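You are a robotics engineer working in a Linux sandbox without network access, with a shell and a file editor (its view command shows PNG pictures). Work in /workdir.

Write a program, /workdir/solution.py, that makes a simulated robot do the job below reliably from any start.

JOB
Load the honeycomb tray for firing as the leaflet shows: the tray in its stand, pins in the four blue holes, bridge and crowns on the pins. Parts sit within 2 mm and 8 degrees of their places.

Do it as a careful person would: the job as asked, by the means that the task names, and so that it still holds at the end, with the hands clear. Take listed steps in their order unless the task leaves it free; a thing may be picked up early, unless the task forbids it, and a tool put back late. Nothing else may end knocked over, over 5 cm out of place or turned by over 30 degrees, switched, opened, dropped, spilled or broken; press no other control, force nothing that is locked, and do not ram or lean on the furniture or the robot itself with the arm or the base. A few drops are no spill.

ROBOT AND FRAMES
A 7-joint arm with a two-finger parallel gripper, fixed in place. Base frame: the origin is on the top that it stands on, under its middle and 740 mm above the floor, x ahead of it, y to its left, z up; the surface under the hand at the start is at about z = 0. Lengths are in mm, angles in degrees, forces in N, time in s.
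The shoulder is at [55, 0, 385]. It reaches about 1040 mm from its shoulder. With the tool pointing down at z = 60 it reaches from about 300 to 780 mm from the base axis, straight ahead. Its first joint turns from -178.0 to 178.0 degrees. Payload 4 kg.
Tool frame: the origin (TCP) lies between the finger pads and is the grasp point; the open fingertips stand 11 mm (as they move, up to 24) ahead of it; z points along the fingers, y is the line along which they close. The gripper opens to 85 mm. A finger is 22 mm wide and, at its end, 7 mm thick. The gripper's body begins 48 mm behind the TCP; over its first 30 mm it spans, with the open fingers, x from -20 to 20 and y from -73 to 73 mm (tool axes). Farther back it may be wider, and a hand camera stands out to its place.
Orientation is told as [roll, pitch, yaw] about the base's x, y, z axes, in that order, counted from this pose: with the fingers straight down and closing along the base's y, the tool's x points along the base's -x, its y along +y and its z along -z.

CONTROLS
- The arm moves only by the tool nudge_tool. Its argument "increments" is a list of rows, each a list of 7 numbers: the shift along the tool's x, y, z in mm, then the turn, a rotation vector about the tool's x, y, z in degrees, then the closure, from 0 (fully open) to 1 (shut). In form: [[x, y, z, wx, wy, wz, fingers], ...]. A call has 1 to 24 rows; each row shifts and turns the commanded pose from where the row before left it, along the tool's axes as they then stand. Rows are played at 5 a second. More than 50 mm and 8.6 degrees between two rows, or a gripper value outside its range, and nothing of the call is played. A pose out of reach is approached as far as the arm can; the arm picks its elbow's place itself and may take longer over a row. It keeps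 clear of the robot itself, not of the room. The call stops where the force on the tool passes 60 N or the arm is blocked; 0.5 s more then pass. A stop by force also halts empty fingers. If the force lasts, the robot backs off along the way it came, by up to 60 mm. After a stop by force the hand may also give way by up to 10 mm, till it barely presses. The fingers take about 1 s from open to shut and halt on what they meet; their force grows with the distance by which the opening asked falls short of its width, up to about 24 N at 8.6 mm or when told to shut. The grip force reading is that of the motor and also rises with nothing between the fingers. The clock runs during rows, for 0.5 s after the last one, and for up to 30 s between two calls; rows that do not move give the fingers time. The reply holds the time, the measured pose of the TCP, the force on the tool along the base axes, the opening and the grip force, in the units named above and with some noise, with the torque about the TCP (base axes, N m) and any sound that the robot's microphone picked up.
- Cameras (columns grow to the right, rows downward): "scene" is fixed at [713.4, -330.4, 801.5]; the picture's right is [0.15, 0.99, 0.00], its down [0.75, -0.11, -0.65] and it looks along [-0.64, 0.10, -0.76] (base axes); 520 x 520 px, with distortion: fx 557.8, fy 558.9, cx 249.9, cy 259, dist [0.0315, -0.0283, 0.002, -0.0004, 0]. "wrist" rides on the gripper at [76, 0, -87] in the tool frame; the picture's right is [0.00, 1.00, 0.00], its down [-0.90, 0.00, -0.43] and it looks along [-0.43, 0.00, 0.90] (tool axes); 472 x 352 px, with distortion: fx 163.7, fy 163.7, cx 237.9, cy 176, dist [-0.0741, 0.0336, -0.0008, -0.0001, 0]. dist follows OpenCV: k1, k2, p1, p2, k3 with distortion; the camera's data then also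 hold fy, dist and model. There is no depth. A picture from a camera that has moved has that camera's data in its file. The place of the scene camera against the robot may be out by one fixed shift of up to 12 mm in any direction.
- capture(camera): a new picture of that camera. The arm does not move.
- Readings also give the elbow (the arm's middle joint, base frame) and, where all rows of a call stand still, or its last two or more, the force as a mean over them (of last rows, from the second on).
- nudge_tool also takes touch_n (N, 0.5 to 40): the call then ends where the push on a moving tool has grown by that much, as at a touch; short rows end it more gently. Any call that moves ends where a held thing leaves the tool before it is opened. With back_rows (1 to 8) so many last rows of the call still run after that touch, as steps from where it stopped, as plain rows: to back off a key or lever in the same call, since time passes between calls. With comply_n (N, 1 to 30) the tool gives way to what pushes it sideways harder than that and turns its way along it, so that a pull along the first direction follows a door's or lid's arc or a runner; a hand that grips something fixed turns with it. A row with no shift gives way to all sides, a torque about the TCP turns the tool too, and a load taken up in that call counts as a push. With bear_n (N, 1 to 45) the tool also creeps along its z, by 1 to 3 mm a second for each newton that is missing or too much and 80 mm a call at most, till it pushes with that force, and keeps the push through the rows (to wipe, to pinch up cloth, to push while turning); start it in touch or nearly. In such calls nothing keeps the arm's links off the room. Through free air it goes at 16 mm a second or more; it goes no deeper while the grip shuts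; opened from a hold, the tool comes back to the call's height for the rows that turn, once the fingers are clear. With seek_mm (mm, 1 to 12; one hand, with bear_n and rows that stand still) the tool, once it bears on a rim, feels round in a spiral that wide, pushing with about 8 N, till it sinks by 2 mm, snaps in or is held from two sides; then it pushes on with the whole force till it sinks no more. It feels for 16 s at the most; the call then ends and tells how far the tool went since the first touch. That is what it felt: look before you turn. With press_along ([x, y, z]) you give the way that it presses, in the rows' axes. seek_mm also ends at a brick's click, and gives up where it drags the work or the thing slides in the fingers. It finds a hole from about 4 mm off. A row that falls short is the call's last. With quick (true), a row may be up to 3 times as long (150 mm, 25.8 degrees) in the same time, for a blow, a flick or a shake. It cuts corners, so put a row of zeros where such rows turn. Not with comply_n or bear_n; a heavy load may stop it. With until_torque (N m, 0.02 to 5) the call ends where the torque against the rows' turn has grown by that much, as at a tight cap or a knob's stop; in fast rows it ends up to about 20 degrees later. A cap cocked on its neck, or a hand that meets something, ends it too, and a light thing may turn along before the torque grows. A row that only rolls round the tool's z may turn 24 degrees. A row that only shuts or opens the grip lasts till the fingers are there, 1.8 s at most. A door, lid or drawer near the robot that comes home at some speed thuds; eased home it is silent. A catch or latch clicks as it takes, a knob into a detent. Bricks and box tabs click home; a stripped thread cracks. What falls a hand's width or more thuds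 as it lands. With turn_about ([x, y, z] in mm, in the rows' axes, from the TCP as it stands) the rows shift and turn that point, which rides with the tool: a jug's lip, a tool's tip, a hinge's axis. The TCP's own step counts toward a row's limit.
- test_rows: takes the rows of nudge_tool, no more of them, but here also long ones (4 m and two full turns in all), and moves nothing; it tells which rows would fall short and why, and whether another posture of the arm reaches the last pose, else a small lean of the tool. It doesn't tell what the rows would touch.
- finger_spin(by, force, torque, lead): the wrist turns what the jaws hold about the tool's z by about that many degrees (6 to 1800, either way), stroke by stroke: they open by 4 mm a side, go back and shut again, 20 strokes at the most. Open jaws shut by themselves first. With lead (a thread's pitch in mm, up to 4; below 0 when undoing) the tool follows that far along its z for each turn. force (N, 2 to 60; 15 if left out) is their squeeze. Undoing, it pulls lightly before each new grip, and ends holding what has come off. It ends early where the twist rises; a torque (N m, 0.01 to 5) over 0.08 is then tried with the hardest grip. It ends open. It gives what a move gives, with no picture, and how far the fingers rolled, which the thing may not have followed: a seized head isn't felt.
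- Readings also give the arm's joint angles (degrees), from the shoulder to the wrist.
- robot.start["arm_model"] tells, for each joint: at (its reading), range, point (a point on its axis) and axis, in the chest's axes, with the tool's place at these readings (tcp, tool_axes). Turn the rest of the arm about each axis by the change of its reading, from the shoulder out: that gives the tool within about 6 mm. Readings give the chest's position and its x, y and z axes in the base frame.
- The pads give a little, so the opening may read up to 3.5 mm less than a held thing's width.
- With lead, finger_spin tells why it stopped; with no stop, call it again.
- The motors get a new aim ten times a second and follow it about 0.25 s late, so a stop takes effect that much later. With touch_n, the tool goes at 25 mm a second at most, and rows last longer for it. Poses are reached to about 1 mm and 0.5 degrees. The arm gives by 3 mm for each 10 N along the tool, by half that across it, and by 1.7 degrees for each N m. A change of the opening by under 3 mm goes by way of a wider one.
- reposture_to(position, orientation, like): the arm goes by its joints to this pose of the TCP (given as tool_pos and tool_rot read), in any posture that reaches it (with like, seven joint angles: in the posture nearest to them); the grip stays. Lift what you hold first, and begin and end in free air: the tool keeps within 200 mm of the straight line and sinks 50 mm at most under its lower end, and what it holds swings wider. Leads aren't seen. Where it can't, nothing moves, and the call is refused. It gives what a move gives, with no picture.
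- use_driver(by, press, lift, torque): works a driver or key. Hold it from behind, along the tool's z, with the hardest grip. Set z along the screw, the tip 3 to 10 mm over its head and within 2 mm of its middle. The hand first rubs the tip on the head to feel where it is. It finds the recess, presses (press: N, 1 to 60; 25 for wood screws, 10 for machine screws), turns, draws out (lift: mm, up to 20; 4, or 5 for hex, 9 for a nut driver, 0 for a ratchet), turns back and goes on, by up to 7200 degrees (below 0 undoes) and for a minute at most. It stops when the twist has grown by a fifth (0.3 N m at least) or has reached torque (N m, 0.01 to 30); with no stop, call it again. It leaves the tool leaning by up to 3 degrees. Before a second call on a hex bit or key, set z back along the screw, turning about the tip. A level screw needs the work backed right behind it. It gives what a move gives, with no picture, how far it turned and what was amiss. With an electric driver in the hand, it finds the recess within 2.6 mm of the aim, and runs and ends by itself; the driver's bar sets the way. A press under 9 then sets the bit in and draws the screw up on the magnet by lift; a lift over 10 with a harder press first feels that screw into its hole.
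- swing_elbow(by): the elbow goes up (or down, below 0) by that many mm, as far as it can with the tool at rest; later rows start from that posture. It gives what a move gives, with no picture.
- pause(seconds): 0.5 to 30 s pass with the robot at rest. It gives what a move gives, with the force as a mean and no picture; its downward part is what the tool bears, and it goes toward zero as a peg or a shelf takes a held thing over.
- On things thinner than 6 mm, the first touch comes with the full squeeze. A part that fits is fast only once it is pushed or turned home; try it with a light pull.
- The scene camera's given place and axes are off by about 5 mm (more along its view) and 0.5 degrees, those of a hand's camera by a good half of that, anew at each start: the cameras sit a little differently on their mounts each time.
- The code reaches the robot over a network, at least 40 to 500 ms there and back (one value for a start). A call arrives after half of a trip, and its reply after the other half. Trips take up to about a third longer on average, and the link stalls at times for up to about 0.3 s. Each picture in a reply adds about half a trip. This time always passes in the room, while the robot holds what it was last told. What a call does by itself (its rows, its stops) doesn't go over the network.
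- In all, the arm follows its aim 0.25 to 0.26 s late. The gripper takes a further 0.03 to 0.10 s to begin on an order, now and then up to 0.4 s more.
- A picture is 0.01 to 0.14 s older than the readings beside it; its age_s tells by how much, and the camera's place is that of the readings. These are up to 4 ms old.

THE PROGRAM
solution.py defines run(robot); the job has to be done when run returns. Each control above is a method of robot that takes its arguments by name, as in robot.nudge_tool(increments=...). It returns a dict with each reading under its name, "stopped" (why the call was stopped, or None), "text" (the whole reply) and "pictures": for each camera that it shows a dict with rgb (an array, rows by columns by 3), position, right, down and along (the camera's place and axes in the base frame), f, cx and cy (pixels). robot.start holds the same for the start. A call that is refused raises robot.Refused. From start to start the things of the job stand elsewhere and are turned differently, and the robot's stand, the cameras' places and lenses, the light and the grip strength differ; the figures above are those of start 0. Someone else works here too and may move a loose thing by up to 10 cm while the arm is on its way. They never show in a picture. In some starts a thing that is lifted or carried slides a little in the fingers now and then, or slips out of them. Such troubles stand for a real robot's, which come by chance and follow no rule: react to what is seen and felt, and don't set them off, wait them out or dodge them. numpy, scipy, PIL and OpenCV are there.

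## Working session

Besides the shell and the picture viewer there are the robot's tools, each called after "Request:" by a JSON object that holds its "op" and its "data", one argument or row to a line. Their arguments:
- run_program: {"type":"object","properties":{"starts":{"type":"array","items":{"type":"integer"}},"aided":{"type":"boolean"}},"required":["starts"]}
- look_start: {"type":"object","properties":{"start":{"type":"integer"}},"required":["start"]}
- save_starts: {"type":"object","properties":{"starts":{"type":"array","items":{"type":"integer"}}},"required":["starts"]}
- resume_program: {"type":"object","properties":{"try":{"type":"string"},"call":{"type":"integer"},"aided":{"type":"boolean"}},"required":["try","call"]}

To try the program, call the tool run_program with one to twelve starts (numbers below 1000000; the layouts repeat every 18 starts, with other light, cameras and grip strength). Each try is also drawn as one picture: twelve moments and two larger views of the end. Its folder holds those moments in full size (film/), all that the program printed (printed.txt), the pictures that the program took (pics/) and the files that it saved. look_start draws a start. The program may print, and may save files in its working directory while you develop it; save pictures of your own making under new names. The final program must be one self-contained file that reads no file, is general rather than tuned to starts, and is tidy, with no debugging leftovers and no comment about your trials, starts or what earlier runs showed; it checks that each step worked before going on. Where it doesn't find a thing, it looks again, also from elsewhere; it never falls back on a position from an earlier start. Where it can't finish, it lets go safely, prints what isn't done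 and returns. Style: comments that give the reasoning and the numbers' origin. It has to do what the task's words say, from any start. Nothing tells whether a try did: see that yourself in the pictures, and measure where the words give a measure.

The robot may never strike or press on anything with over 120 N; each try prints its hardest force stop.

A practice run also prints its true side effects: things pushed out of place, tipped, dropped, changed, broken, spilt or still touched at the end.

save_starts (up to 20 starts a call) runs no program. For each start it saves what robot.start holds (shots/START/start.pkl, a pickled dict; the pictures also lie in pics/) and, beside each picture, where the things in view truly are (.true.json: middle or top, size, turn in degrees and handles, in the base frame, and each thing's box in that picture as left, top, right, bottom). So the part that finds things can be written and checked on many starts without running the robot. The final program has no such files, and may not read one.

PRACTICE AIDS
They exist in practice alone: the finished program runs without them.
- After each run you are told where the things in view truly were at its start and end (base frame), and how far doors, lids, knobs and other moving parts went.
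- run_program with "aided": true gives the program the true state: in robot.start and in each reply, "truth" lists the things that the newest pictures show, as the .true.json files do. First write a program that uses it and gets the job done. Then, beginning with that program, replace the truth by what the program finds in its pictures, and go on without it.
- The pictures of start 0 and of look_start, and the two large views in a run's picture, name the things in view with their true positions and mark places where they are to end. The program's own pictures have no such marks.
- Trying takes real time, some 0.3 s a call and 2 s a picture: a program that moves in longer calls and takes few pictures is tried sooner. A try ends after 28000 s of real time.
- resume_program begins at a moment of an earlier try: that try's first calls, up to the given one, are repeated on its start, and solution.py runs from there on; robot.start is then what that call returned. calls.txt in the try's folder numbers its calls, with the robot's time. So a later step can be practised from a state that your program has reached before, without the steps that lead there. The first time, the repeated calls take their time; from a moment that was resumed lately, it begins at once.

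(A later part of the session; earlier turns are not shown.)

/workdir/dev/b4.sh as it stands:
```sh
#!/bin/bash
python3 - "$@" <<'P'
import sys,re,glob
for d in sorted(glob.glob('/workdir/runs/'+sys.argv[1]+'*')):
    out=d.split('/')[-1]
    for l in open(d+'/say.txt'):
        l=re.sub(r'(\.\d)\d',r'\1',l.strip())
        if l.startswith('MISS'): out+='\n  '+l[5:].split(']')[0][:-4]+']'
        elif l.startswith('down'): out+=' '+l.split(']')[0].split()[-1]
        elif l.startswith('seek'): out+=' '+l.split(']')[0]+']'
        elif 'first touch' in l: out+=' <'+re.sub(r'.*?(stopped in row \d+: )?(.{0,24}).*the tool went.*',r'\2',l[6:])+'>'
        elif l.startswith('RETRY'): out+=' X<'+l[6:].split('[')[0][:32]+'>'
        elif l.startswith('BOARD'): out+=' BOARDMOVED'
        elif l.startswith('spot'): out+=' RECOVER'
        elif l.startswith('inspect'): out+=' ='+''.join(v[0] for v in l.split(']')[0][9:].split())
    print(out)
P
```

Request:
{"op": "run_program", "data": {
  "starts": [184,171,181,50,51,52,53,54],
  "aided": true
}}

```text
start 184: the program ran to its end; ended at 419 s after 247 calls; force stops 0; side effects: none; picture: runs/055_start184/film.png
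truly, at the start (base frame, mm): honeycomb tray middle [199.0, -198.0, 7.0], turned -11.0 degrees; firing pin middle [226.0, -452.0, 20.0], turned -45.0 degrees; firing pin middle [204.0, -430.0, 20.0], turned -45.0 degrees; firing pin middle [181.0, -407.0, 20.0], turned -45.0 degrees; firing pin middle [249.0, -475.0, 20.0], turned -45.0 degrees; unglazed crown middle [57.0, -283.0, 19.0], turned 135.0 degrees; unglazed crown middle [29.0, -254.0, 19.0], turned 135.0 degrees; porcelain bridge middle [85.0, -226.0, 19.0], turned 135.0 degrees; leaflet middle [-48.0, -476.0, 133.0], turned 147.0 degrees; steel tray stand middle [145.0, -322.0, 16.0], turned 135.0 degrees; firing board middle [145.0, -322.0, 10.0], turned 135.0 degrees
truly, at the end (base frame, mm): honeycomb tray middle [145.0, -322.0, 29.0], turned 135.0 degrees; unglazed crown middle [146.0, -301.0, 51.0], turned 135.0 degrees; unglazed crown middle [167.0, -322.0, 51.0], turned 133.0 degrees; porcelain bridge middle [135.0, -332.0, 51.0], turned 137.0 degrees; steel tray stand middle [145.0, -322.0, 16.0], turned 135.0 degrees; firing board middle [145.0, -322.0, 10.0], turned 135.0 degrees; leaflet middle [-48.0, -476.0, 133.0], turned 147.0 degrees

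start 171: the program ran to its end; ended at 441 s after 239 calls; force stops 0; side effects: none; picture: runs/055_start171/film.png
truly, at the start (base frame, mm): honeycomb tray middle [263.0, -420.0, 13.0], turned -51.0 degrees; firing pin middle [226.0, -452.0, 20.0], turned -45.0 degrees; firing pin middle [204.0, -430.0, 20.0], turned -45.0 degrees; firing pin middle [249.0, -475.0, 20.0], turned -45.0 degrees; unglazed crown middle [57.0, -283.0, 19.0], turned 135.0 degrees; unglazed crown middle [29.0, -254.0, 19.0], turned 135.0 degrees; porcelain bridge middle [85.0, -226.0, 19.0], turned 135.0 degrees
truly, at the end (base frame, mm): honeycomb tray middle [145.0, -322.0, 29.0], turned 135.0 degrees; unglazed crown middle [167.0, -322.0, 51.0], turned 134.0 degrees; unglazed crown middle [146.0, -301.0, 51.0], turned 135.0 degrees; porcelain bridge middle [135.0, -332.0, 51.0], turned 136.0 degrees; steel tray stand middle [145.0, -322.0, 16.0], turned 135.0 degrees; firing board middle [145.0, -322.0, 10.0], turned 135.0 degrees; leaflet middle [-87.0, -471.0, 133.0], turned 145.0 degrees
A step failed: it slipped out of the fingers.

start 181: the program ran to its end; ended at 555 s after 344 calls; force stops 0; side effects: none; picture: runs/055_start181/film.png
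truly, at the start (base frame, mm): honeycomb tray middle [358.0, -341.0, 7.0], turned -13.0 degrees; firing pin middle [226.0, -452.0, 20.0], turned -45.0 degrees; firing pin middle [204.0, -430.0, 20.0], turned -45.0 degrees; firing pin middle [181.0, -407.0, 20.0], turned -45.0 degrees; firing pin middle [249.0, -475.0, 20.0], turned -45.0 degrees; unglazed crown middle [57.0, -283.0, 19.0], turned 135.0 degrees; unglazed crown middle [29.0, -254.0, 19.0], turned 135.0 degrees; porcelain bridge middle [85.0, -226.0, 19.0], turned 135.0 degrees; leaflet middle [-138.0, -420.0, 133.0], turned 141.0 degrees; steel tray stand middle [145.0, -322.0, 16.0], turned 135.0 degrees; firing board middle [145.0, -322.0, 10.0], turned 135.0 degrees
truly, at the end (base frame, mm): honeycomb tray middle [145.0, -322.0, 29.0], turned 135.0 degrees; firing pin middle [141.0, -339.0, 40.0], turned -46.0 degrees; unglazed crown middle [167.0, -323.0, 51.0], turned 134.0 degrees; unglazed crown middle [146.0, -301.0, 51.0], turned 134.0 degrees; porcelain bridge middle [135.0, -333.0, 51.0], turned 136.0 degrees; steel tray stand middle [145.0, -322.0, 16.0], turned 135.0 degrees; firing board middle [145.0, -322.0, 10.0], turned 135.0 degrees; leaflet middle [-138.0, -420.0, 133.0], turned 141.0 degrees
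A step failed: a bridge did not go into its place.
Fetching a fallen bridge.

start 50: the program ran to its end; ended at 593 s after 337 calls; force stops 0; side effects: none; picture: runs/055_start50/film.png
truly, at the start (base frame, mm): honeycomb tray middle [322.0, -314.0, 7.0], turned 106.0 degrees; firing pin middle [226.0, -452.0, 20.0], turned -45.0 degrees; firing pin middle [204.0, -430.0, 20.0], turned -45.0 degrees; firing pin middle [181.0, -407.0, 20.0], turned -45.0 degrees; firing pin middle [249.0, -475.0, 20.0], turned -45.0 degrees; unglazed crown middle [57.0, -283.0, 19.0], turned 135.0 degrees; unglazed crown middle [29.0, -254.0, 19.0], turned 135.0 degrees; porcelain bridge middle [85.0, -226.0, 19.0], turned 135.0 degrees; steel tray stand middle [145.0, -322.0, 16.0], turned 135.0 degrees; folded teal shirt middle [470.0, -652.0, 29.0], turned 136.0 degrees; firing board middle [145.0, -322.0, 10.0], turned 135.0 degrees; folded teal shirt middle [467.0, -659.0, 9.0], turned 134.0 degrees
truly, at the end (base frame, mm): honeycomb tray middle [146.0, -322.0, 29.0], turned 135.0 degrees; unglazed crown middle [146.0, -300.0, 51.0], turned 134.0 degrees; unglazed crown middle [167.0, -321.0, 51.0], turned 134.0 degrees; porcelain bridge middle [135.0, -332.0, 51.0], turned 136.0 degrees; steel tray stand middle [145.0, -322.0, 16.0], turned 135.0 degrees; firing board middle [145.0, -322.0, 10.0], turned 135.0 degrees; leaflet middle [-20.0, -547.0, 133.0], turned 135.0 degrees
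A step failed: a bridge did not go into its place.
Fetching a fallen bridge.

start 51: the program ran to its end; ended at 405 s after 265 calls; force stops 0; side effects: none; picture: runs/055_start51/film.png
truly, at the start (base frame, mm): honeycomb tray middle [147.0, -450.0, 11.0], turned -134.0 degrees; firing pin middle [226.0, -452.0, 20.0], turned -45.0 degrees; firing pin middle [204.0, -430.0, 20.0], turned -45.0 degrees; firing pin middle [181.0, -407.0, 20.0], turned -45.0 degrees; firing pin middle [249.0, -475.0, 20.0], turned -45.0 degrees; unglazed crown middle [57.0, -283.0, 19.0], turned 135.0 degrees; unglazed crown middle [29.0, -254.0, 19.0], turned 135.0 degrees; porcelain bridge middle [85.0, -226.0, 19.0], turned 135.0 degrees; steel tray stand middle [145.0, -322.0, 16.0], turned 135.0 degrees; firing board middle [145.0, -322.0, 10.0], turned 135.0 degrees; leaflet middle [2.0, -530.0, 133.0], turned 134.0 degrees
truly, at the end (base frame, mm): honeycomb tray middle [145.0, -322.0, 29.0], turned 135.0 degrees; unglazed crown middle [146.0, -301.0, 51.0], turned 136.0 degrees; unglazed crown middle [167.0, -322.0, 51.0], turned 134.0 degrees; porcelain bridge middle [135.0, -332.0, 51.0], turned 136.0 degrees; steel tray stand middle [145.0, -322.0, 16.0], turned 135.0 degrees; firing board middle [145.0, -322.0, 10.0], turned 135.0 degrees; leaflet middle [2.0, -530.0, 133.0], turned 134.0 degrees

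start 52: the program ran to its end; ended at 403 s after 235 calls; force stops 0; side effects: none; picture: runs/055_start52/film.png
truly, at the start (base frame, mm): honeycomb tray middle [314.0, -420.0, 13.0], turned -74.0 degrees; firing pin middle [226.0, -452.0, 20.0], turned -45.0 degrees; firing pin middle [204.0, -430.0, 20.0], turned -45.0 degrees; firing pin middle [181.0, -407.0, 20.0], turned -45.0 degrees; firing pin middle [249.0, -475.0, 20.0], turned -45.0 degrees; unglazed crown middle [57.0, -283.0, 19.0], turned 135.0 degrees; unglazed crown middle [29.0, -254.0, 19.0], turned 135.0 degrees; porcelain bridge middle [85.0, -226.0, 19.0], turned 135.0 degrees; leaflet middle [-50.0, -523.0, 133.0], turned 141.0 degrees; steel tray stand middle [145.0, -322.0, 16.0], turned 135.0 degrees; firing board middle [145.0, -322.0, 10.0], turned 135.0 degrees
truly, at the end (base frame, mm): honeycomb tray middle [146.0, -322.0, 29.0], turned 135.0 degrees; firing pin middle [146.0, -300.0, 40.0], turned -45.0 degrees; firing pin middle [142.0, -338.0, 40.0], turned -45.0 degrees; firing pin middle [167.0, -321.0, 40.0], turned -45.0 degrees; unglazed crown middle [147.0, -300.0, 51.0], turned 134.0 degrees; unglazed crown middle [167.0, -321.0, 51.0], turned 135.0 degrees; porcelain bridge middle [135.0, -332.0, 51.0], turned 136.0 degrees; steel tray stand middle [146.0, -322.0, 16.0], turned 135.0 degrees; firing board middle [145.0, -322.0, 10.0], turned 135.0 degrees; leaflet middle [-50.0, -523.0, 133.0], turned 141.0 degrees

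start 53: the program ran to its end; ended at 410 s after 258 calls; force stops 0; side effects: none; picture: runs/055_start53/film.png
truly, at the start (base frame, mm): honeycomb tray middle [327.0, -456.0, 10.0], turned -51.0 degrees; firing pin middle [226.0, -452.0, 20.0], turned -45.0 degrees; firing pin middle [204.0, -430.0, 20.0], turned -45.0 degrees; firing pin middle [181.0, -407.0, 20.0], turned -45.0 degrees; firing pin middle [249.0, -475.0, 20.0], turned -45.0 degrees; unglazed crown middle [57.0, -283.0, 19.0], turned 135.0 degrees; unglazed crown middle [29.0, -254.0, 19.0], turned 135.0 degrees; porcelain bridge middle [85.0, -226.0, 19.0], turned 135.0 degrees; steel tray stand middle [145.0, -322.0, 16.0], turned 135.0 degrees; firing board middle [145.0, -322.0, 10.0], turned 135.0 degrees
truly, at the end (base frame, mm): honeycomb tray middle [145.0, -321.0, 29.0], turned 135.0 degrees; unglazed crown middle [146.0, -300.0, 51.0], turned 134.0 degrees; unglazed crown middle [167.0, -321.0, 51.0], turned 134.0 degrees; porcelain bridge middle [135.0, -332.0, 51.0], turned 136.0 degrees; steel tray stand middle [145.0, -322.0, 16.0], turned 135.0 degrees; firing board middle [145.0, -322.0, 10.0], turned 135.0 degrees; leaflet middle [-49.0, -489.0, 133.0], turned 127.0 degrees

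start 54: the program ran to its end; ended at 388 s after 236 calls; force stops 0; side effects: none; picture: runs/055_start54/film.png
truly, at the start (base frame, mm): honeycomb tray middle [226.0, -206.0, 7.0], turned -5.0 degrees; firing pin middle [226.0, -452.0, 20.0], turned -45.0 degrees; firing pin middle [204.0, -430.0, 20.0], turned -45.0 degrees; firing pin middle [181.0, -407.0, 20.0], turned -45.0 degrees; firing pin middle [249.0, -475.0, 20.0], turned -45.0 degrees; unglazed crown middle [57.0, -283.0, 19.0], turned 135.0 degrees; unglazed crown middle [29.0, -254.0, 19.0], turned 135.0 degrees; porcelain bridge middle [85.0, -226.0, 19.0], turned 135.0 degrees; leaflet middle [-29.0, -507.0, 133.0], turned 133.0 degrees; steel tray stand middle [145.0, -322.0, 16.0], turned 135.0 degrees; firing board middle [145.0, -322.0, 10.0], turned 135.0 degrees
truly, at the end (base frame, mm): honeycomb tray middle [145.0, -322.0, 29.0], turned 135.0 degrees; unglazed crown middle [146.0, -301.0, 51.0], turned 133.0 degrees; unglazed crown middle [167.0, -322.0, 51.0], turned 135.0 degrees; porcelain bridge middle [135.0, -332.0, 51.0], turned 136.0 degrees; steel tray stand middle [145.0, -322.0, 16.0], turned 135.0 degrees; firing board middle [145.0, -322.0, 10.0], turned 135.0 degrees; leaflet middle [-29.0, -507.0, 133.0], turned 133.0 degrees
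```

```bash
cd /workdir && bash dev/b4.sh 055
```

```text
055_start171 =0000
  pin 0.0 [0.0 0.0] -7.6 =1000
  pin 1.4 [1.4 0.1] 0.1 <it sank and bears again,> seek [-0.9 -0.0 -7.8] =1100
  pin 0.0 [0.0 0.0] -7.9 =1110 X<it slipped out of the fingers > =1110
  pin 0.0 [0.0 0.0] -7.7 =1111
  bridge 1.1 [-1.1 -0.3] -0.1 -5.8 =2211
  crown 1.4 [1.4 -0.0] -5.9 =2221
  crown 1.1 [-1.0 -0.5] -5.9 =2222
055_start181 =0000
  pin 0.0 [0.0 0.0] -8.1 =1000
  pin 0.0 [0.0 0.0] -7.9 =1100
  pin 0.0 [0.0 0.0] -8.2 =1110
  pin 0.0 [0.0 0.0] -8.1 =1111
  bridge 1.9 [-1.2 -1.4] -1.0 -0.6 -0.8 -0.6 -0.8 -2.2 -2.2 -2.2 -1.8 -2.0 -1.8 -2.0 -2.0 -1.9 -2.0 X<a bridge did not go into its pla> =1111 RECOVER
  bridge 0.0 [0.0 0.0] -6.3 =2211
  crown 1.8 [-0.3 -1.8] -0.7 -0.9 1.5 -0.8 -0.8 -0.5 -6.3 =2221
  crown 1.4 [0.9 -1.0] -0.8 -0.7 -0.9 -6.4 =2222
055_start184 =0000
  pin 1.0 [1.0 0.1] -7.3 =1000
  pin 0.0 [0.0 0.0] -7.3 =1100
  pin 1.2 [0.8 -0.8] 0.4 <it sank and bears again,> seek [-1.2 -0.2 -7.4] =1110
  pin 0.0 [0.0 0.0] -7.4 =1111
  bridge 1.5 [1.5 0.0] 0.2 -1.5 -7.1 =2211
  crown 1.6 [1.2 -1.0] -5.3 =2221
  crown 2.2 [-1.7 -1.4] -0.2 -0.0 0.1 -1.4 -5.3 =2222
055_start50 =0000
  pin 0.0 [0.0 0.0] -7.6 =1000
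  pin 1.6 [-1.1 -1.1] -7.6 =1100
  pin 1.6 [1.0 1.2] 0.2 <it sank and bears again,> seek [-2.1 -0.2 -7.6] =1110
  pin 0.0 [0.0 0.0] -7.2 =1111
  bridge 1.6 [1.6 -0.2] -0.0 -0.1 -0.0 -0.0 -0.0 0.1 -0.1 -0.1 -0.1 -0.3 0.0 0.1 0.0 -0.0 -0.0 X<a bridge did not go into its pla> =1111 RECOVER
  bridge 0.0 [0.0 0.0] -5.5 =2211
  crown 1.2 [-1.0 0.7] -0.1 -5.5 =2221
  crown 2.1 [-0.5 2.0] 0.0 -0.0 0.2 0.3 -5.7 =2222
055_start51 =0000
  pin 0.0 [0.0 0.0] -8.0 =1000
  pin 0.0 [0.0 0.0] -8.0 =1100
  pin 0.0 [0.0 0.0] -7.9 =1110
  pin 0.0 [0.0 0.0] -8.1 =1111
  bridge 1.8 [1.6 0.8] -0.6 -0.7 -0.8 -0.7 -0.7 -6.1 =2211
  crown 1.8 [-1.4 -1.1] -0.8 -1.0 1.0 -0.9 -1.0 1.5 -1.4 -6.6 =2221
  crown 1.9 [1.6 1.1] -0.7 0.9 -6.2 =2222
055_start52 =0000
  pin 1.5 [1.4 -0.2] -7.6 =1000
  pin 0.0 [0.0 0.0] -7.5 =1100
  pin 1.1 [0.8 -0.7] -4.2 < > seek [-0.3 1.0 -8.0] =1110
  pin 0.0 [0.0 0.0] -7.7 =1111
  bridge 1.8 [1.8 -0.1] -0.6 -0.6 -6.1 =2211
  crown 1.0 [1.0 0.3] -5.6 =2221
  crown 1.0 [-0.9 0.3] -0.7 -6.2 =2222
055_start53 =0000
  pin 2.3 [1.1 2.1] 0.0 <topped in row 3: it sank> seek [-1.6 -0.4 -7.9] =1000
  pin 2.1 [0.6 2.0] -0.0 <it sank and bears again,> seek [-0.9 -1.3 -8.0] =1100
  pin 0.0 [0.0 0.0] -8.2 =1110
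  pin 0.0 [0.0 0.0] -8.3 =1111
  bridge 1.5 [1.5 -0.3] -0.5 -0.5 -6.1 =2211
  crown 1.2 [-0.9 0.9] -0.7 -6.1 =2221
  crown 2.3 [-0.9 -2.1] -0.7 -0.9 -0.6 -0.9 -0.8 -0.8 -6.1 =2222
055_start54 =0000
  pin 0.0 [0.0 0.0] -7.6 =1000
  pin 0.0 [0.0 0.0] -7.9 =1100
  pin 0.0 [0.0 0.0] -7.7 =1110
  pin 0.0 [0.0 0.0] -7.7 =1111
  bridge 1.8 [1.5 -0.9] -0.2 -0.5 -0.2 -5.4 =2211
  crown 1.0 [0.9 -0.4] -1.3 -1.5 -1.4 -1.3 -7.2 =2221
  crown 1.0 [-0.9 -0.3] -5.7 =2222
```

```bash
cd /workdir && ls -la . dev | head -120 && cat dev/build.sh && wc -l dev/p*.py
```

```text
.:
total 384
drwxr-xr-x  14 agent agent  4096 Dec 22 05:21 .
drwxr-xr-x  22 root  root   4096 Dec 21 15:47 ..
drwxr-xr-x   2 agent agent  4096 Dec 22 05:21 dev
drwxr-xr-x   2 agent agent  4096 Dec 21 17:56 dev_bak1
drwxr-xr-x   2 agent agent  4096 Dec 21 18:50 dev_bak2
drwxr-xr-x   2 agent agent  4096 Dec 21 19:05 dev_bak3
drwxr-xr-x   2 agent agent  4096 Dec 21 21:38 dev_bak4
drwxr-xr-x   2 agent agent  4096 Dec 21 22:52 dev_bak5
drwxr-xr-x   2 agent agent  4096 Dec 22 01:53 dev_bak6
drwxr-xr-x   2 agent agent  4096 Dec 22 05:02 dev_bak7
-rw-r--r--   1 agent agent 72655 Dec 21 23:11 final_v2.py
-rw-r--r--   1 agent agent 79356 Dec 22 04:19 final_v3.py
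-rw-r--r--   1 agent agent 79362 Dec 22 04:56 final_v4.py
drwxr-xr-x   2 agent agent  4096 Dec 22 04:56 pics
drwxr-xr-x 256 agent agent 12288 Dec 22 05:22 runs
drwxr-xr-x  20 agent agent  4096 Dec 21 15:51 shots
-rw-r--r--   1 agent agent 86748 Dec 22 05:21 solution.py
drwxr-xr-x   3 agent agent  4096 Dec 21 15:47 start0

dev:
total 320
drwxr-xr-x  2 agent agent  4096 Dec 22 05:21 .
drwxr-xr-x 14 agent agent  4096 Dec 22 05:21 ..
-rw-r--r--  1 agent agent   295 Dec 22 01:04 b2.sh
-rw-r--r--  1 agent agent  1105 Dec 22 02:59 b3.sh
-rw-r--r--  1 agent agent   849 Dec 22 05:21 b4.sh
-rw-r--r--  1 agent agent  1560 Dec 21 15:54 base0.py
-rwxr-xr-x  1 agent agent   318 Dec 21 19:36 brief.sh
-rwxr-xr-x  1 agent agent   297 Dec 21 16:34 build.sh
-rw-r--r--  1 agent agent  1007 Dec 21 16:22 collect.py
-rw-r--r--  1 agent agent  1358 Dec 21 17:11 dbg.py
-rw-r--r--  1 agent agent   178 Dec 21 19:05 force.sh
-rw-r--r--  1 agent agent  1231 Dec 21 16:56 lib.py
-rw-r--r--  1 agent agent   601 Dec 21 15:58 mont.py
-rw-r--r--  1 agent agent  1843 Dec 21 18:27 n_find.py
-rw-r--r--  1 agent agent   678 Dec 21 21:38 p0.py
-rw-r--r--  1 agent agent 10040 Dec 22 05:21 p1.py
-rw-r--r--  1 agent agent 25777 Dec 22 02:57 p2.py
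-rw-r--r--  1 agent agent 48335 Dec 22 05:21 p3.py
-rw-r--r--  1 agent agent   884 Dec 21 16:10 plot.py
-rw-r--r--  1 agent agent   812 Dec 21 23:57 t_130.py
-rw-r--r--  1 agent agent   921 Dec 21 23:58 t_130b.py
-rw-r--r--  1 agent agent   478 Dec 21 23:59 t_131.py
-rw-r--r--  1 agent agent  1716 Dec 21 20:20 t_arm.py
-rw-r--r--  1 agent agent   853 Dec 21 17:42 t_bias.py
-rw-r--r--  1 agent agent  1612 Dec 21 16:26 t_coarse.py
-rw-r--r--  1 agent agent   813 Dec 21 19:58 t_cr.py
-rw-r--r--  1 agent agent  1225 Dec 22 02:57 t_dark.py
-rw-r--r--  1 agent agent   844 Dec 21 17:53 t_fallen.py
-rw-r--r--  1 agent agent  2572 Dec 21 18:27 t_find.py
-rw-r--r--  1 agent agent   601 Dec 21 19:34 t_j.py
-rw-r--r--  1 agent agent  1627 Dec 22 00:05 t_leaf.py
-rw-r--r--  1 agent agent   605 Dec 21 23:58 t_m.py
-rw-r--r--  1 agent agent  1166 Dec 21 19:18 t_new.py
-rw-r--r--  1 agent agent   957 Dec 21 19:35 t_new2.py
-rw-r--r--  1 agent agent  2092 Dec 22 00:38 t_nov.py
-rw-r--r--  1 agent agent  1227 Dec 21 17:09 t_pin.py
-rw-r--r--  1 agent agent  2888 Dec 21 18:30 t_pose.py
-rw-r--r--  1 agent agent  1683 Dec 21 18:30 t_pose2.py
-rw-r--r--  1 agent agent  1045 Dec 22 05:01 t_seek.py
-rw-r--r--  1 agent agent   976 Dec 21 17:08 t_sight.py
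-rw-r--r--  1 agent agent   507 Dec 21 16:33 t_small.py
-rw-r--r--  1 agent agent  1511 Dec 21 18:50 t_state.py
-rw-r--r--  1 agent agent  1406 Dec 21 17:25 t_steps.py
-rw-r--r--  1 agent agent  1019 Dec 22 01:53 t_stray.py
-rw-r--r--  1 agent agent   707 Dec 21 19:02 t_trace.py
-rw-r--r--  1 agent agent  1150 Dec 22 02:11 t_track.py
-rw-r--r--  1 agent agent  1117 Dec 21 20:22 t_via.py
-rw-r--r--  1 agent agent  1743 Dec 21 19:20 t_way.py
-rw-r--r--  1 agent agent  1978 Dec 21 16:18 v0.py
-rw-r--r--  1 agent agent  4007 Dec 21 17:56 x_data.py
-rw-r--r--  1 agent agent  2518 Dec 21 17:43 x_drop.py
-rw-r--r--  1 agent agent  1870 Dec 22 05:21 x_force.py
-rw-r--r--  1 agent agent  3106 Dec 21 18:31 x_gauge.py
-rw-r--r--  1 agent agent   422 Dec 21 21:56 x_lean.py
-rw-r--r--  1 agent agent  2103 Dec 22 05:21 x_lie.py
-rw-r--r--  1 agent agent  1899 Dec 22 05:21 x_lift.py
-rw-r--r--  1 agent agent   571 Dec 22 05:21 x_miss.py
-rw-r--r--  1 agent agent   944 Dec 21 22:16 x_near.py
-rw-r--r--  1 agent agent   722 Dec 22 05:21 x_push.py
-rw-r--r--  1 agent agent  2296 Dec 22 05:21 x_table.py
-rw-r--r--  1 agent agent  2257 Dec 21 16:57 x_touch.py
#!/bin/bash
# build.sh [final]
cd /workdir
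if [ "$1" = final ]; then cat dev/p0.py dev/p1.py dev/p2.py dev/p3.py | grep -v '#DBG' > solution.py
else cat dev/p0.py dev/p1.py dev/p2.py dev/dbg.py dev/p3.py > solution.py; fi
python3 -m py_compile solution.py && wc -l solution.py; rm -rf __pycache__
   10 dev/p0.py
  231 dev/p1.py
  504 dev/p2.py
  824 dev/p3.py
   17 dev/plot.py
 1586 total
```

```bash
cd /workdir && bash dev/build.sh final && wc -l solution.py && sed -n 1,420p solution.py
```

```text
1528 solution.py
1528 solution.py
"""Loads the honeycomb tray for firing, in the leaflet's order: the tray into its stand, a pin into
each of the four blue holes, the bridge on the close pair of pins, a crown on each of the others.

The fits are tighter than the cameras' mounting errors, so the hand camera is first calibrated on
the tray's grid of holes, and every part is then measured from close above. After each step the
tray is inspected, and the first thing that it lacks is done next. A part that has slipped out of
the fingers is searched for, brought to a clear spot, stood up and loaded from there.

Lengths are in mm, angles in degrees, forces in N; positions are in the base frame unless said.
"""
import collections
import contextlib
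import itertools

import cv2
import numpy as np
from scipy.optimize import least_squares
from scipy.spatial.transform import Rotation

UP = np.array([0.0, 0.0, 1.0])
FINGERS_DOWN = np.diag([-1.0, 1.0, -1.0])      # the tool's axes at tool_rot = 0
STILL = [0.0] * 6
FULL_OPENING = 85.0
WRIST_BACK = 309.0      # TCP to the wrist's centre, from the arm model
WRIST_RANGE = (268.0, 700.0)    # from the shoulder: 243 with the elbow at its stop, 730 stretched
FINGER_HALF = 11.0      # half a finger's width
FINGER_END, FINGER_THICK = 7.0, 12.0    # a finger's thickness at its end, and from 5.5 mm above that


class Trouble(Exception):
    """A step that cannot be finished."""


class Retry(Exception):
    """A try at a step that went wrong in a way that another try may mend."""


def turn(vector):
    return Rotation.from_rotvec(vector, degrees=True).as_matrix()


def turn_of(matrix):
    return Rotation.from_matrix(matrix).as_rotvec(degrees=True)


def heading(degrees):
    return np.array([np.cos(np.radians(degrees)), np.sin(np.radians(degrees)), 0.0])


def bearing(vector):
    return float(np.degrees(np.arctan2(vector[1], vector[0])))


def wrap(degrees, period=360.0):
    return (degrees + period / 2) % period - period / 2


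def unit(vector):
    return vector / np.linalg.norm(vector)


def tilt_to(axis):
    """The shortest turn (a rotation vector) that takes the vertical to this axis."""
    normal = np.cross(UP, axis)
    size = np.linalg.norm(normal)
    return normal / max(size, 1e-9) * np.degrees(np.arctan2(size, axis[2]))


def tool_axes(yaw, lean=0.0):
    """Fingers down at this yaw, leant about the closing line toward the camera's side."""
    return turn(UP * yaw) @ turn([0, -lean, 0]) @ FINGERS_DOWN


def split_axes(axes):
    """A tool orientation as (yaw, tilt): first the yaw, then the tilt about a level axis."""
    tilt = tilt_to(-axes[:, 2])
    return bearing(-(turn(-tilt) @ axes)[:, 0]), tilt


def tip_reach(opening):
    """How far the fingertips stand ahead of the TCP: they swing on 57 mm links, 11 mm when open."""
    return np.sqrt(57.15 ** 2 - (opening / 2 - 5.6) ** 2) - 33.0


def fingertip(opening, offset=0.0):
    """In the tool's frame, a point on the line midway between the fingertips' edges."""
    return np.array([offset, 0.0, tip_reach(opening)])


class Hand:
    """Moves the tool to poses given in the base frame."""

    def __init__(self, robot):
        self.robot = robot
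        self.state = robot.start
        self.closure, self.holding = 0.0, False
        model = robot.start["arm_model"]
        first, second = np.array(model["point"][:2]) + robot.start["chest position"]
        self.shoulder = np.array([first[0], first[1], second[2]])

    @property
    def pos(self):
        return np.array(self.state["tool_pos"], float)

    @property
    def axes(self):
        rot = Rotation.from_euler("xyz", self.state["tool_rot"], degrees=True)
        return rot.as_matrix() @ FINGERS_DOWN

    @property
    def width(self):
        return self.state["gripper_width"]

    def easy_yaw(self, pos):
        """The yaw at which the last joint is in the middle of its range: camera outward."""
        return bearing(pos - self.shoulder) + 180.0

    def twist(self, pos, axes):
        return wrap(split_axes(axes)[0] - self.easy_yaw(pos))

    def room(self, pos, axes):
        """How far the wrist is from where the arm is folded or stretched to its limit."""
        distance = np.linalg.norm(pos - WRIST_BACK * axes[:, 2] - self.shoulder)
        return min(distance - WRIST_RANGE[0], WRIST_RANGE[1] - distance)

    def is_empty(self):
        """Fingers with nothing between them reach the opening that they are asked for."""
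        return self.width < FULL_OPENING * (1 - self.closure) + 1.5

    def play(self, rows, **options):
        """Plays rows of [shift, turn] with the present closure; False if the call was stopped."""
        rows = [[float(v) for v in row] + [self.closure] for row in rows]
        for first in range(0, len(rows), 24):
            self.state = self.robot.nudge_tool(increments=rows[first:first + 24], **options)
            stopped = self.state["stopped"] or ""
            if "left the tool" in stopped or self.holding and self.is_empty():
                self.holding = False
                raise Retry("it slipped out of the fingers")
            if stopped:
                return False
        return True

    def rows_to(self, poses, step):
        """Rows through the poses. Yaw and tilt change separately, and the yaw goes the way
        round that the last joint allows."""
        rows, pos, axes = [], self.pos, self.axes
        for goal, goal_axes in poses:
            start, (yaw, tilt), tilt_end = pos, split_axes(axes), split_axes(goal_axes)[1]
            swing = (self.twist(goal, goal_axes) - self.twist(pos, axes)
                     + wrap(self.easy_yaw(goal) - self.easy_yaw(pos)))
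            count = int(max(np.linalg.norm(goal - start) / step,
                            np.hypot(swing, np.linalg.norm(tilt_end - tilt)) / 7.5)) + 1
            for share in np.arange(1, count + 1) / count:
                new_pos = start + share * (goal - start)
                new_axes = turn(tilt + share * (tilt_end - tilt)) @ tool_axes(yaw + share * swing)
                rows.append([*axes.T @ (new_pos - pos), *turn_of(axes.T @ new_axes)])
                pos, axes = new_pos, new_axes
        return rows

    def move(self, *poses, step=30.0):
        """Free travel; the last, still row lets the arm settle before it is read."""
        if not self.play(self.rows_to(poses, step) + [STILL]):
            raise Retry(f"the arm was stopped on its way ({self.state['stopped']})")
        goal, axes = poses[-1]
        if np.linalg.norm(goal - self.pos) > 25 or np.linalg.norm(turn_of(axes @ self.axes.T)) > 8:
            raise Retry("the arm fell short of its goal")
        # At the edge of its reach the arm lays its elbow over to one side, and would leave it there.
        if abs(self.state["joint angles"][2]) > 40 and self.room(self.pos, self.axes) > 0:
            self.state = self.robot.swing_elbow(by=400)

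    def is_contorted(self):
        """Close to the robot the wrist goes through its straight position and may come out turned
        over, which leaves the last joint no room. An upright hand needs joints 3 and 5 within 70."""
        angles = self.state["joint angles"]
        return -self.axes[2, 2] > 0.8 and max(abs(angles[2]), abs(angles[4])) > 80

    def straighten(self, pos):
        """Goes by the joints to an upright hand at this place, with the elbow up and no joint twisted."""
        yaw = self.easy_yaw(pos)
        with contextlib.suppress(self.robot.Refused):
            self.state = self.robot.reposture_to(position=pos.tolist(), orientation=[0.0, 0.0, wrap(yaw)],
                                                 like=[wrap(yaw + 180), 30.0, 0.0, 120.0, 0.0, 30.0, 0.0])

    def shift(self, vector, step, **options):
        """A short straight move in whole millimetres, the arm's own steps. Told to give way only
        at 30 N, the arm keeps its line to 0.3 mm instead of 1 mm."""
        vector = np.round(vector)
        count = int(np.linalg.norm(vector) / step) + 1
        return self.play([[*self.axes.T @ vector / count, 0, 0, 0]] * count, comply_n=30, **options)

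    def lower(self, height, step=1.5, touch=4):
        """Down to this height of the TCP; True if it touched something first. 4 N is well above
        the force reading's noise, and at 1.5 mm a row the late stop adds about 6 N."""
        return not self.shift(UP * (height - self.pos[2]), step, touch_n=touch)

    def rise(self, height):
        if self.pos[2] < height - 1:
            self.shift(UP * (height - self.pos[2]), 12.0)

    def lift(self, height, pull=4):
        """Rises with a new load. No part weighs 4 N: too hard a pull means that the fingers have
        caught something fixed as well."""
        start = self.pos[2]
        if not self.shift(UP * 12, 4.0, touch_n=pull):
            self.lower(start)
            raise Retry("it does not come free")
        self.rise(height)

    def settle(self, point, target, axes, within):
        """Brings a point that rides with the tool over the target. The arm moves in whole
        millimetres and half degrees; half degrees, on the lever from the TCP to the point,
        make up the fractions."""
        for _ in range(4):
            pos, now = self.pos, self.axes
            askew = turn_of(axes @ now.T)
            if np.linalg.norm((target - pos - now @ point)[:2]) < within and abs(askew).max() < 0.9:
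                return
            options = []
            for extra in itertools.product((-0.5, 0, 0.5), (-0.5, 0, 0.5), (0,)):
                rotation = np.round(2 * askew) / 2 + extra
                rest = (target - pos - turn(rotation) @ now @ point) * [1, 1, 0]
                cost = np.linalg.norm(rest - np.round(rest)) + 0.2 * np.linalg.norm(rotation - askew)
                options.append((cost, [*now.T @ np.round(rest), *now.T @ rotation]))
            row = min(options)[1]
            if not np.any(row):
                return
            self.play([row, STILL], comply_n=30)

    def open(self, opening):
        self.closure, self.holding = float(np.clip(1 - opening / FULL_OPENING, 0, 1)), False
        self.play([STILL])

    def take(self, width, squeeze, slack=1.2):
        """Closes on a thing of this width, asking for so many millimetres less."""
        self.open(width - squeeze)
        if self.is_empty() or abs(self.width - width) > slack:
            raise Retry(f"the fingers closed to {self.width} mm instead of {width} mm")
        self.holding = True


# ---------------------------------------------------------------- the things, in mm
# Sizes are the parts' own, measured in close pictures of them and of the leaflet.

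BOARD_HALF = (200.0, 75.0)
BOARD_TOP = 6.0
LEAFLET_HALF, LEAFLET_TOP = 210.0, 275.0
LEAFLET_LEAN = 27.0                     # backward, from the vertical
STAND_RADIUS = 46.0
POCKET_HALF, POCKET_CUT = 28.7, 7.2     # the stand's pocket; two corners on its +y side are cut
POCKET_MID = 24.7                       # height of the middle of the pocket's wall
POCKET_FLOOR = 22.0
TRAY_HALF, TRAY_THICK = 28.0, 13.0
PITCH = 6.0
HOLES = np.array([[x, y, 0.0] for y in np.arange(-21, 22, PITCH) for x in np.arange(-21, 22, PITCH)])
BLUE_HOLES = np.array([[9.0, 15, 0], [-9, 15, 0], [15, -15, 0], [-15, -15, 0]])

# A "tooth" is a crown or the bridge. A crown's length lies across the board, on its post and on
# its pin; the bridge's lies along it.
Kind = collections.namedtuple("Kind", "name length width")
PIN, CROWN, BRIDGE = Kind("pin", 25.0, 4.8), Kind("crown", 9.6, 8.0), Kind("bridge", 26.0, 9.8)
PIN_FOOT = 7.5                          # the narrow end, which goes into a hole
PIN_STANDS = PIN.length - PIN_FOOT      # above the tray
PIN_TOP = 32.0                          # of a pin in its socket
SOCKET_RADIUS = 6.5
TOOTH_HIGH = 9.0
TOOTH_RIM = 14.0                        # lower edge of a tooth on its posts
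POST_FLOOR = TOOTH_RIM - 1.5            # the fingers' floor round a tooth that is still on its post
TOOTH_SINKS = 6.0                       # how far a pin reaches up into a tooth
CROWN_FLATS = 10.0                      # a crown's ends are blunt points, with flats at this angle

# The leaflet's steps after the tray, each with its blue holes: four pins, the bridge on the close
# pair by the cut corners, and a crown on each of the others.
LOADS = [(PIN, [0]), (PIN, [1]), (PIN, [2]), (PIN, [3]), (BRIDGE, [0, 1]), (CROWN, [2]), (CROWN, [3])]


# ---------------------------------------------------------------- pictures

class Frame:
    """A position and three axes (columns)."""

    def __init__(self, pos, axes):
        self.pos, self.axes = np.array(pos, float), axes

    @classmethod
    def level(cls, pos, yaw=0.0):
        return cls(pos, turn(UP * yaw))

    @property
    def yaw(self):
        return bearing(self.axes[:, 0])

    def outer(self, points):
        return self.pos + np.asarray(points) @ self.axes.T

    def inner(self, points):
        return (np.asarray(points) - self.pos) @ self.axes

    def times(self, other):
        return Frame(self.outer(other.pos), self.axes @ other.axes)

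    def inverse(self):
        return Frame(-self.pos @ self.axes, self.axes.T)

    def moved(self, shift=(0, 0, 0), rotation=(0, 0, 0)):
        """Shifted and turned along its own axes."""
        return Frame(self.outer(shift), self.axes @ turn(rotation))


def camera_of(picture):
    axes = np.column_stack([picture["right"], picture["down"], picture["along"]])
    return Frame(picture["position"], Rotation.from_matrix(axes).as_matrix())


def grid(half, step):
    """Points of a plane, row by row, round its origin; half is a number or (x, y)."""
    xs, ys = (np.arange(-h + step / 2, h, step) for h in np.broadcast_to(half, 2))
    x, y = np.meshgrid(xs, ys)
    return np.dstack([x, y, np.zeros_like(x)])


class View:
    """A picture, its lens and its camera's place."""

    def __init__(self, picture, camera=None, tool=None):
        self.rgb = picture["rgb"].astype(np.float32)
        self.camera, self.tool = camera or camera_of(picture), tool
        self.focal = np.array([picture["f"], picture.get("fy", picture["f"])])
        self.centre = np.array([picture["cx"], picture["cy"]])
        self.dist = picture.get("dist", np.zeros(5))

    def pixels(self, points, camera=None):
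        local = (camera or self.camera).inner(points)
        depth = np.maximum(local[..., 2], 1.0)
        x, y = local[..., 0] / depth, local[..., 1] / depth
        k1, k2, p1, p2, k3 = self.dist
        r = np.minimum(x * x + y * y, 5.0)          # the lens polynomial holds only in the picture
        gain = 1 + r * (k1 + r * (k2 + r * k3))
        bent = [x * gain + 2 * p1 * x * y + p2 * (r + 2 * x * x),
                y * gain + p1 * (r + 2 * y * y) + 2 * p2 * x * y]
        return np.stack(bent, -1) * self.focal + self.centre

    def colours(self, points):
        at = self.pixels(points).astype(np.float32)
        return np.maximum(cv2.remap(self.rgb, at[..., 0], at[..., 1], cv2.INTER_CUBIC), 0)

    def plan(self, frame, half, step):
        """The picture laid flat on the frame's xy plane, to scale."""
        return self.colours(frame.outer(grid(half, step)))


def blur(image, sigma):
    return cv2.GaussianBlur(image.astype(np.float32), (0, 0), sigma)


def light(rgb):
    """Brightness as a logarithm, so that differences do not depend on the exposure."""
    return np.log(rgb.mean(-1) + 8)


def warmth(rgb):
    """Yellow against blue, as a logarithm: a colour cast only adds a constant."""
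    return np.log(rgb[..., :2].mean(-1) + 8) - np.log(rgb[..., 2] + 8)


def peak(score):
    return np.unravel_index(np.argmax(score), score.shape)


def correlate(image, pattern, least):
    """Normalised correlation that fades where the image varies by less than 'least'."""
    pattern = (pattern - pattern.mean()) / pattern.std() / pattern.size
    flat = np.full_like(pattern, 1 / pattern.size)
    match, mean, square = (cv2.matchTemplate(a, b, cv2.TM_CCORR)
                           for a, b in ((image, pattern), (image, flat), (image * image, flat)))
    return match / np.sqrt(np.maximum(square - mean * mean, 0) + least ** 2)


def find_board(view, around, half, yaws, step):
    """The board is a rectangle bluer than the table along all four of its edges.
    Gives its frame and the share of its outline that shows this."""
    best = (-np.inf, None)
    along, across = (round(h / step) for h in BOARD_HALF)
    gap = max(1, round(3 / step))
    for yaw in yaws:
        frame = Frame.level([*around[:2], BOARD_TOP], yaw)
        warm = blur(warmth(view.plan(frame, half, step)), 0.7 * gap)
        # 0.1 is about half the step in warmth from board to table; tanh keeps stronger edges,
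        # of other things, from counting for more
        rise_x = np.tanh((np.roll(warm, -gap, 1) - np.roll(warm, gap, 1)) / 0.1)
        rise_y = np.tanh((np.roll(warm, -gap, 0) - np.roll(warm, gap, 0)) / 0.1)
        ends, sides = cv2.blur(rise_x, (1, 2 * across + 1)), cv2.blur(rise_y, (2 * along + 1, 1))
        score = (np.roll(ends, -along, 1) - np.roll(ends, along, 1)
                 + np.roll(sides, -across, 0) - np.roll(sides, across, 0)) / 4
        score[:across] = score[-across:] = score[:, :along] = score[:, -along:] = -1
        at = peak(score)
        if score[at] > best[0]:
            best = (score[at], frame.moved(grid(half, step)[at]))
    return best[1], best[0]


def find_leaflet(view, board):
    """The leaflet's foot is the nearest long straight edge beyond which the table turns paper
    white. Gives a frame in the middle of that edge, its y pointing into the leaflet, or None."""
    found, half, step = [], (160.0, 330.0), 2.0
    for yaw in board.yaw + np.r_[np.arange(-30, 31, 1.5), np.arange(150, 211, 1.5)]:
        frame = Frame.level([*board.pos[:2], 0], yaw)
        rgb = view.plan(frame, half, step)
        blue = np.log(rgb[..., 2] + 8)
        rise = np.clip((blue[3:] - blue[:-3]) / 0.15, -1, 1) * (rgb[:-3].mean(-1) > 35)
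        score, ys = rise.mean(1), grid(half, step)[1:-2, 0, 1]
        score[ys < BOARD_HALF[1] + 15] = 0
        found += [(score[i], ys[i], frame) for i in np.flatnonzero(score > 0.45)]
    if not found:
        return None
    top = max(score for score, _, _ in found)
    nearest = min(y for score, y, _ in found if score > 0.75 * top)
    _, y, frame = max((f for f in found if f[1] < nearest + 8), key=lambda f: f[0])
    # The middle is where the leaflet's length covers the most of that edge; the dark fingers hide some.
    blue = np.log(view.plan(frame.moved([0, y, 0]), (400.0, 10.0), step)[..., 2] + 8)
    rise = np.clip((blue[-5:].max(0) - blue[:2].mean(0)) / 0.15, 0, 1)
```

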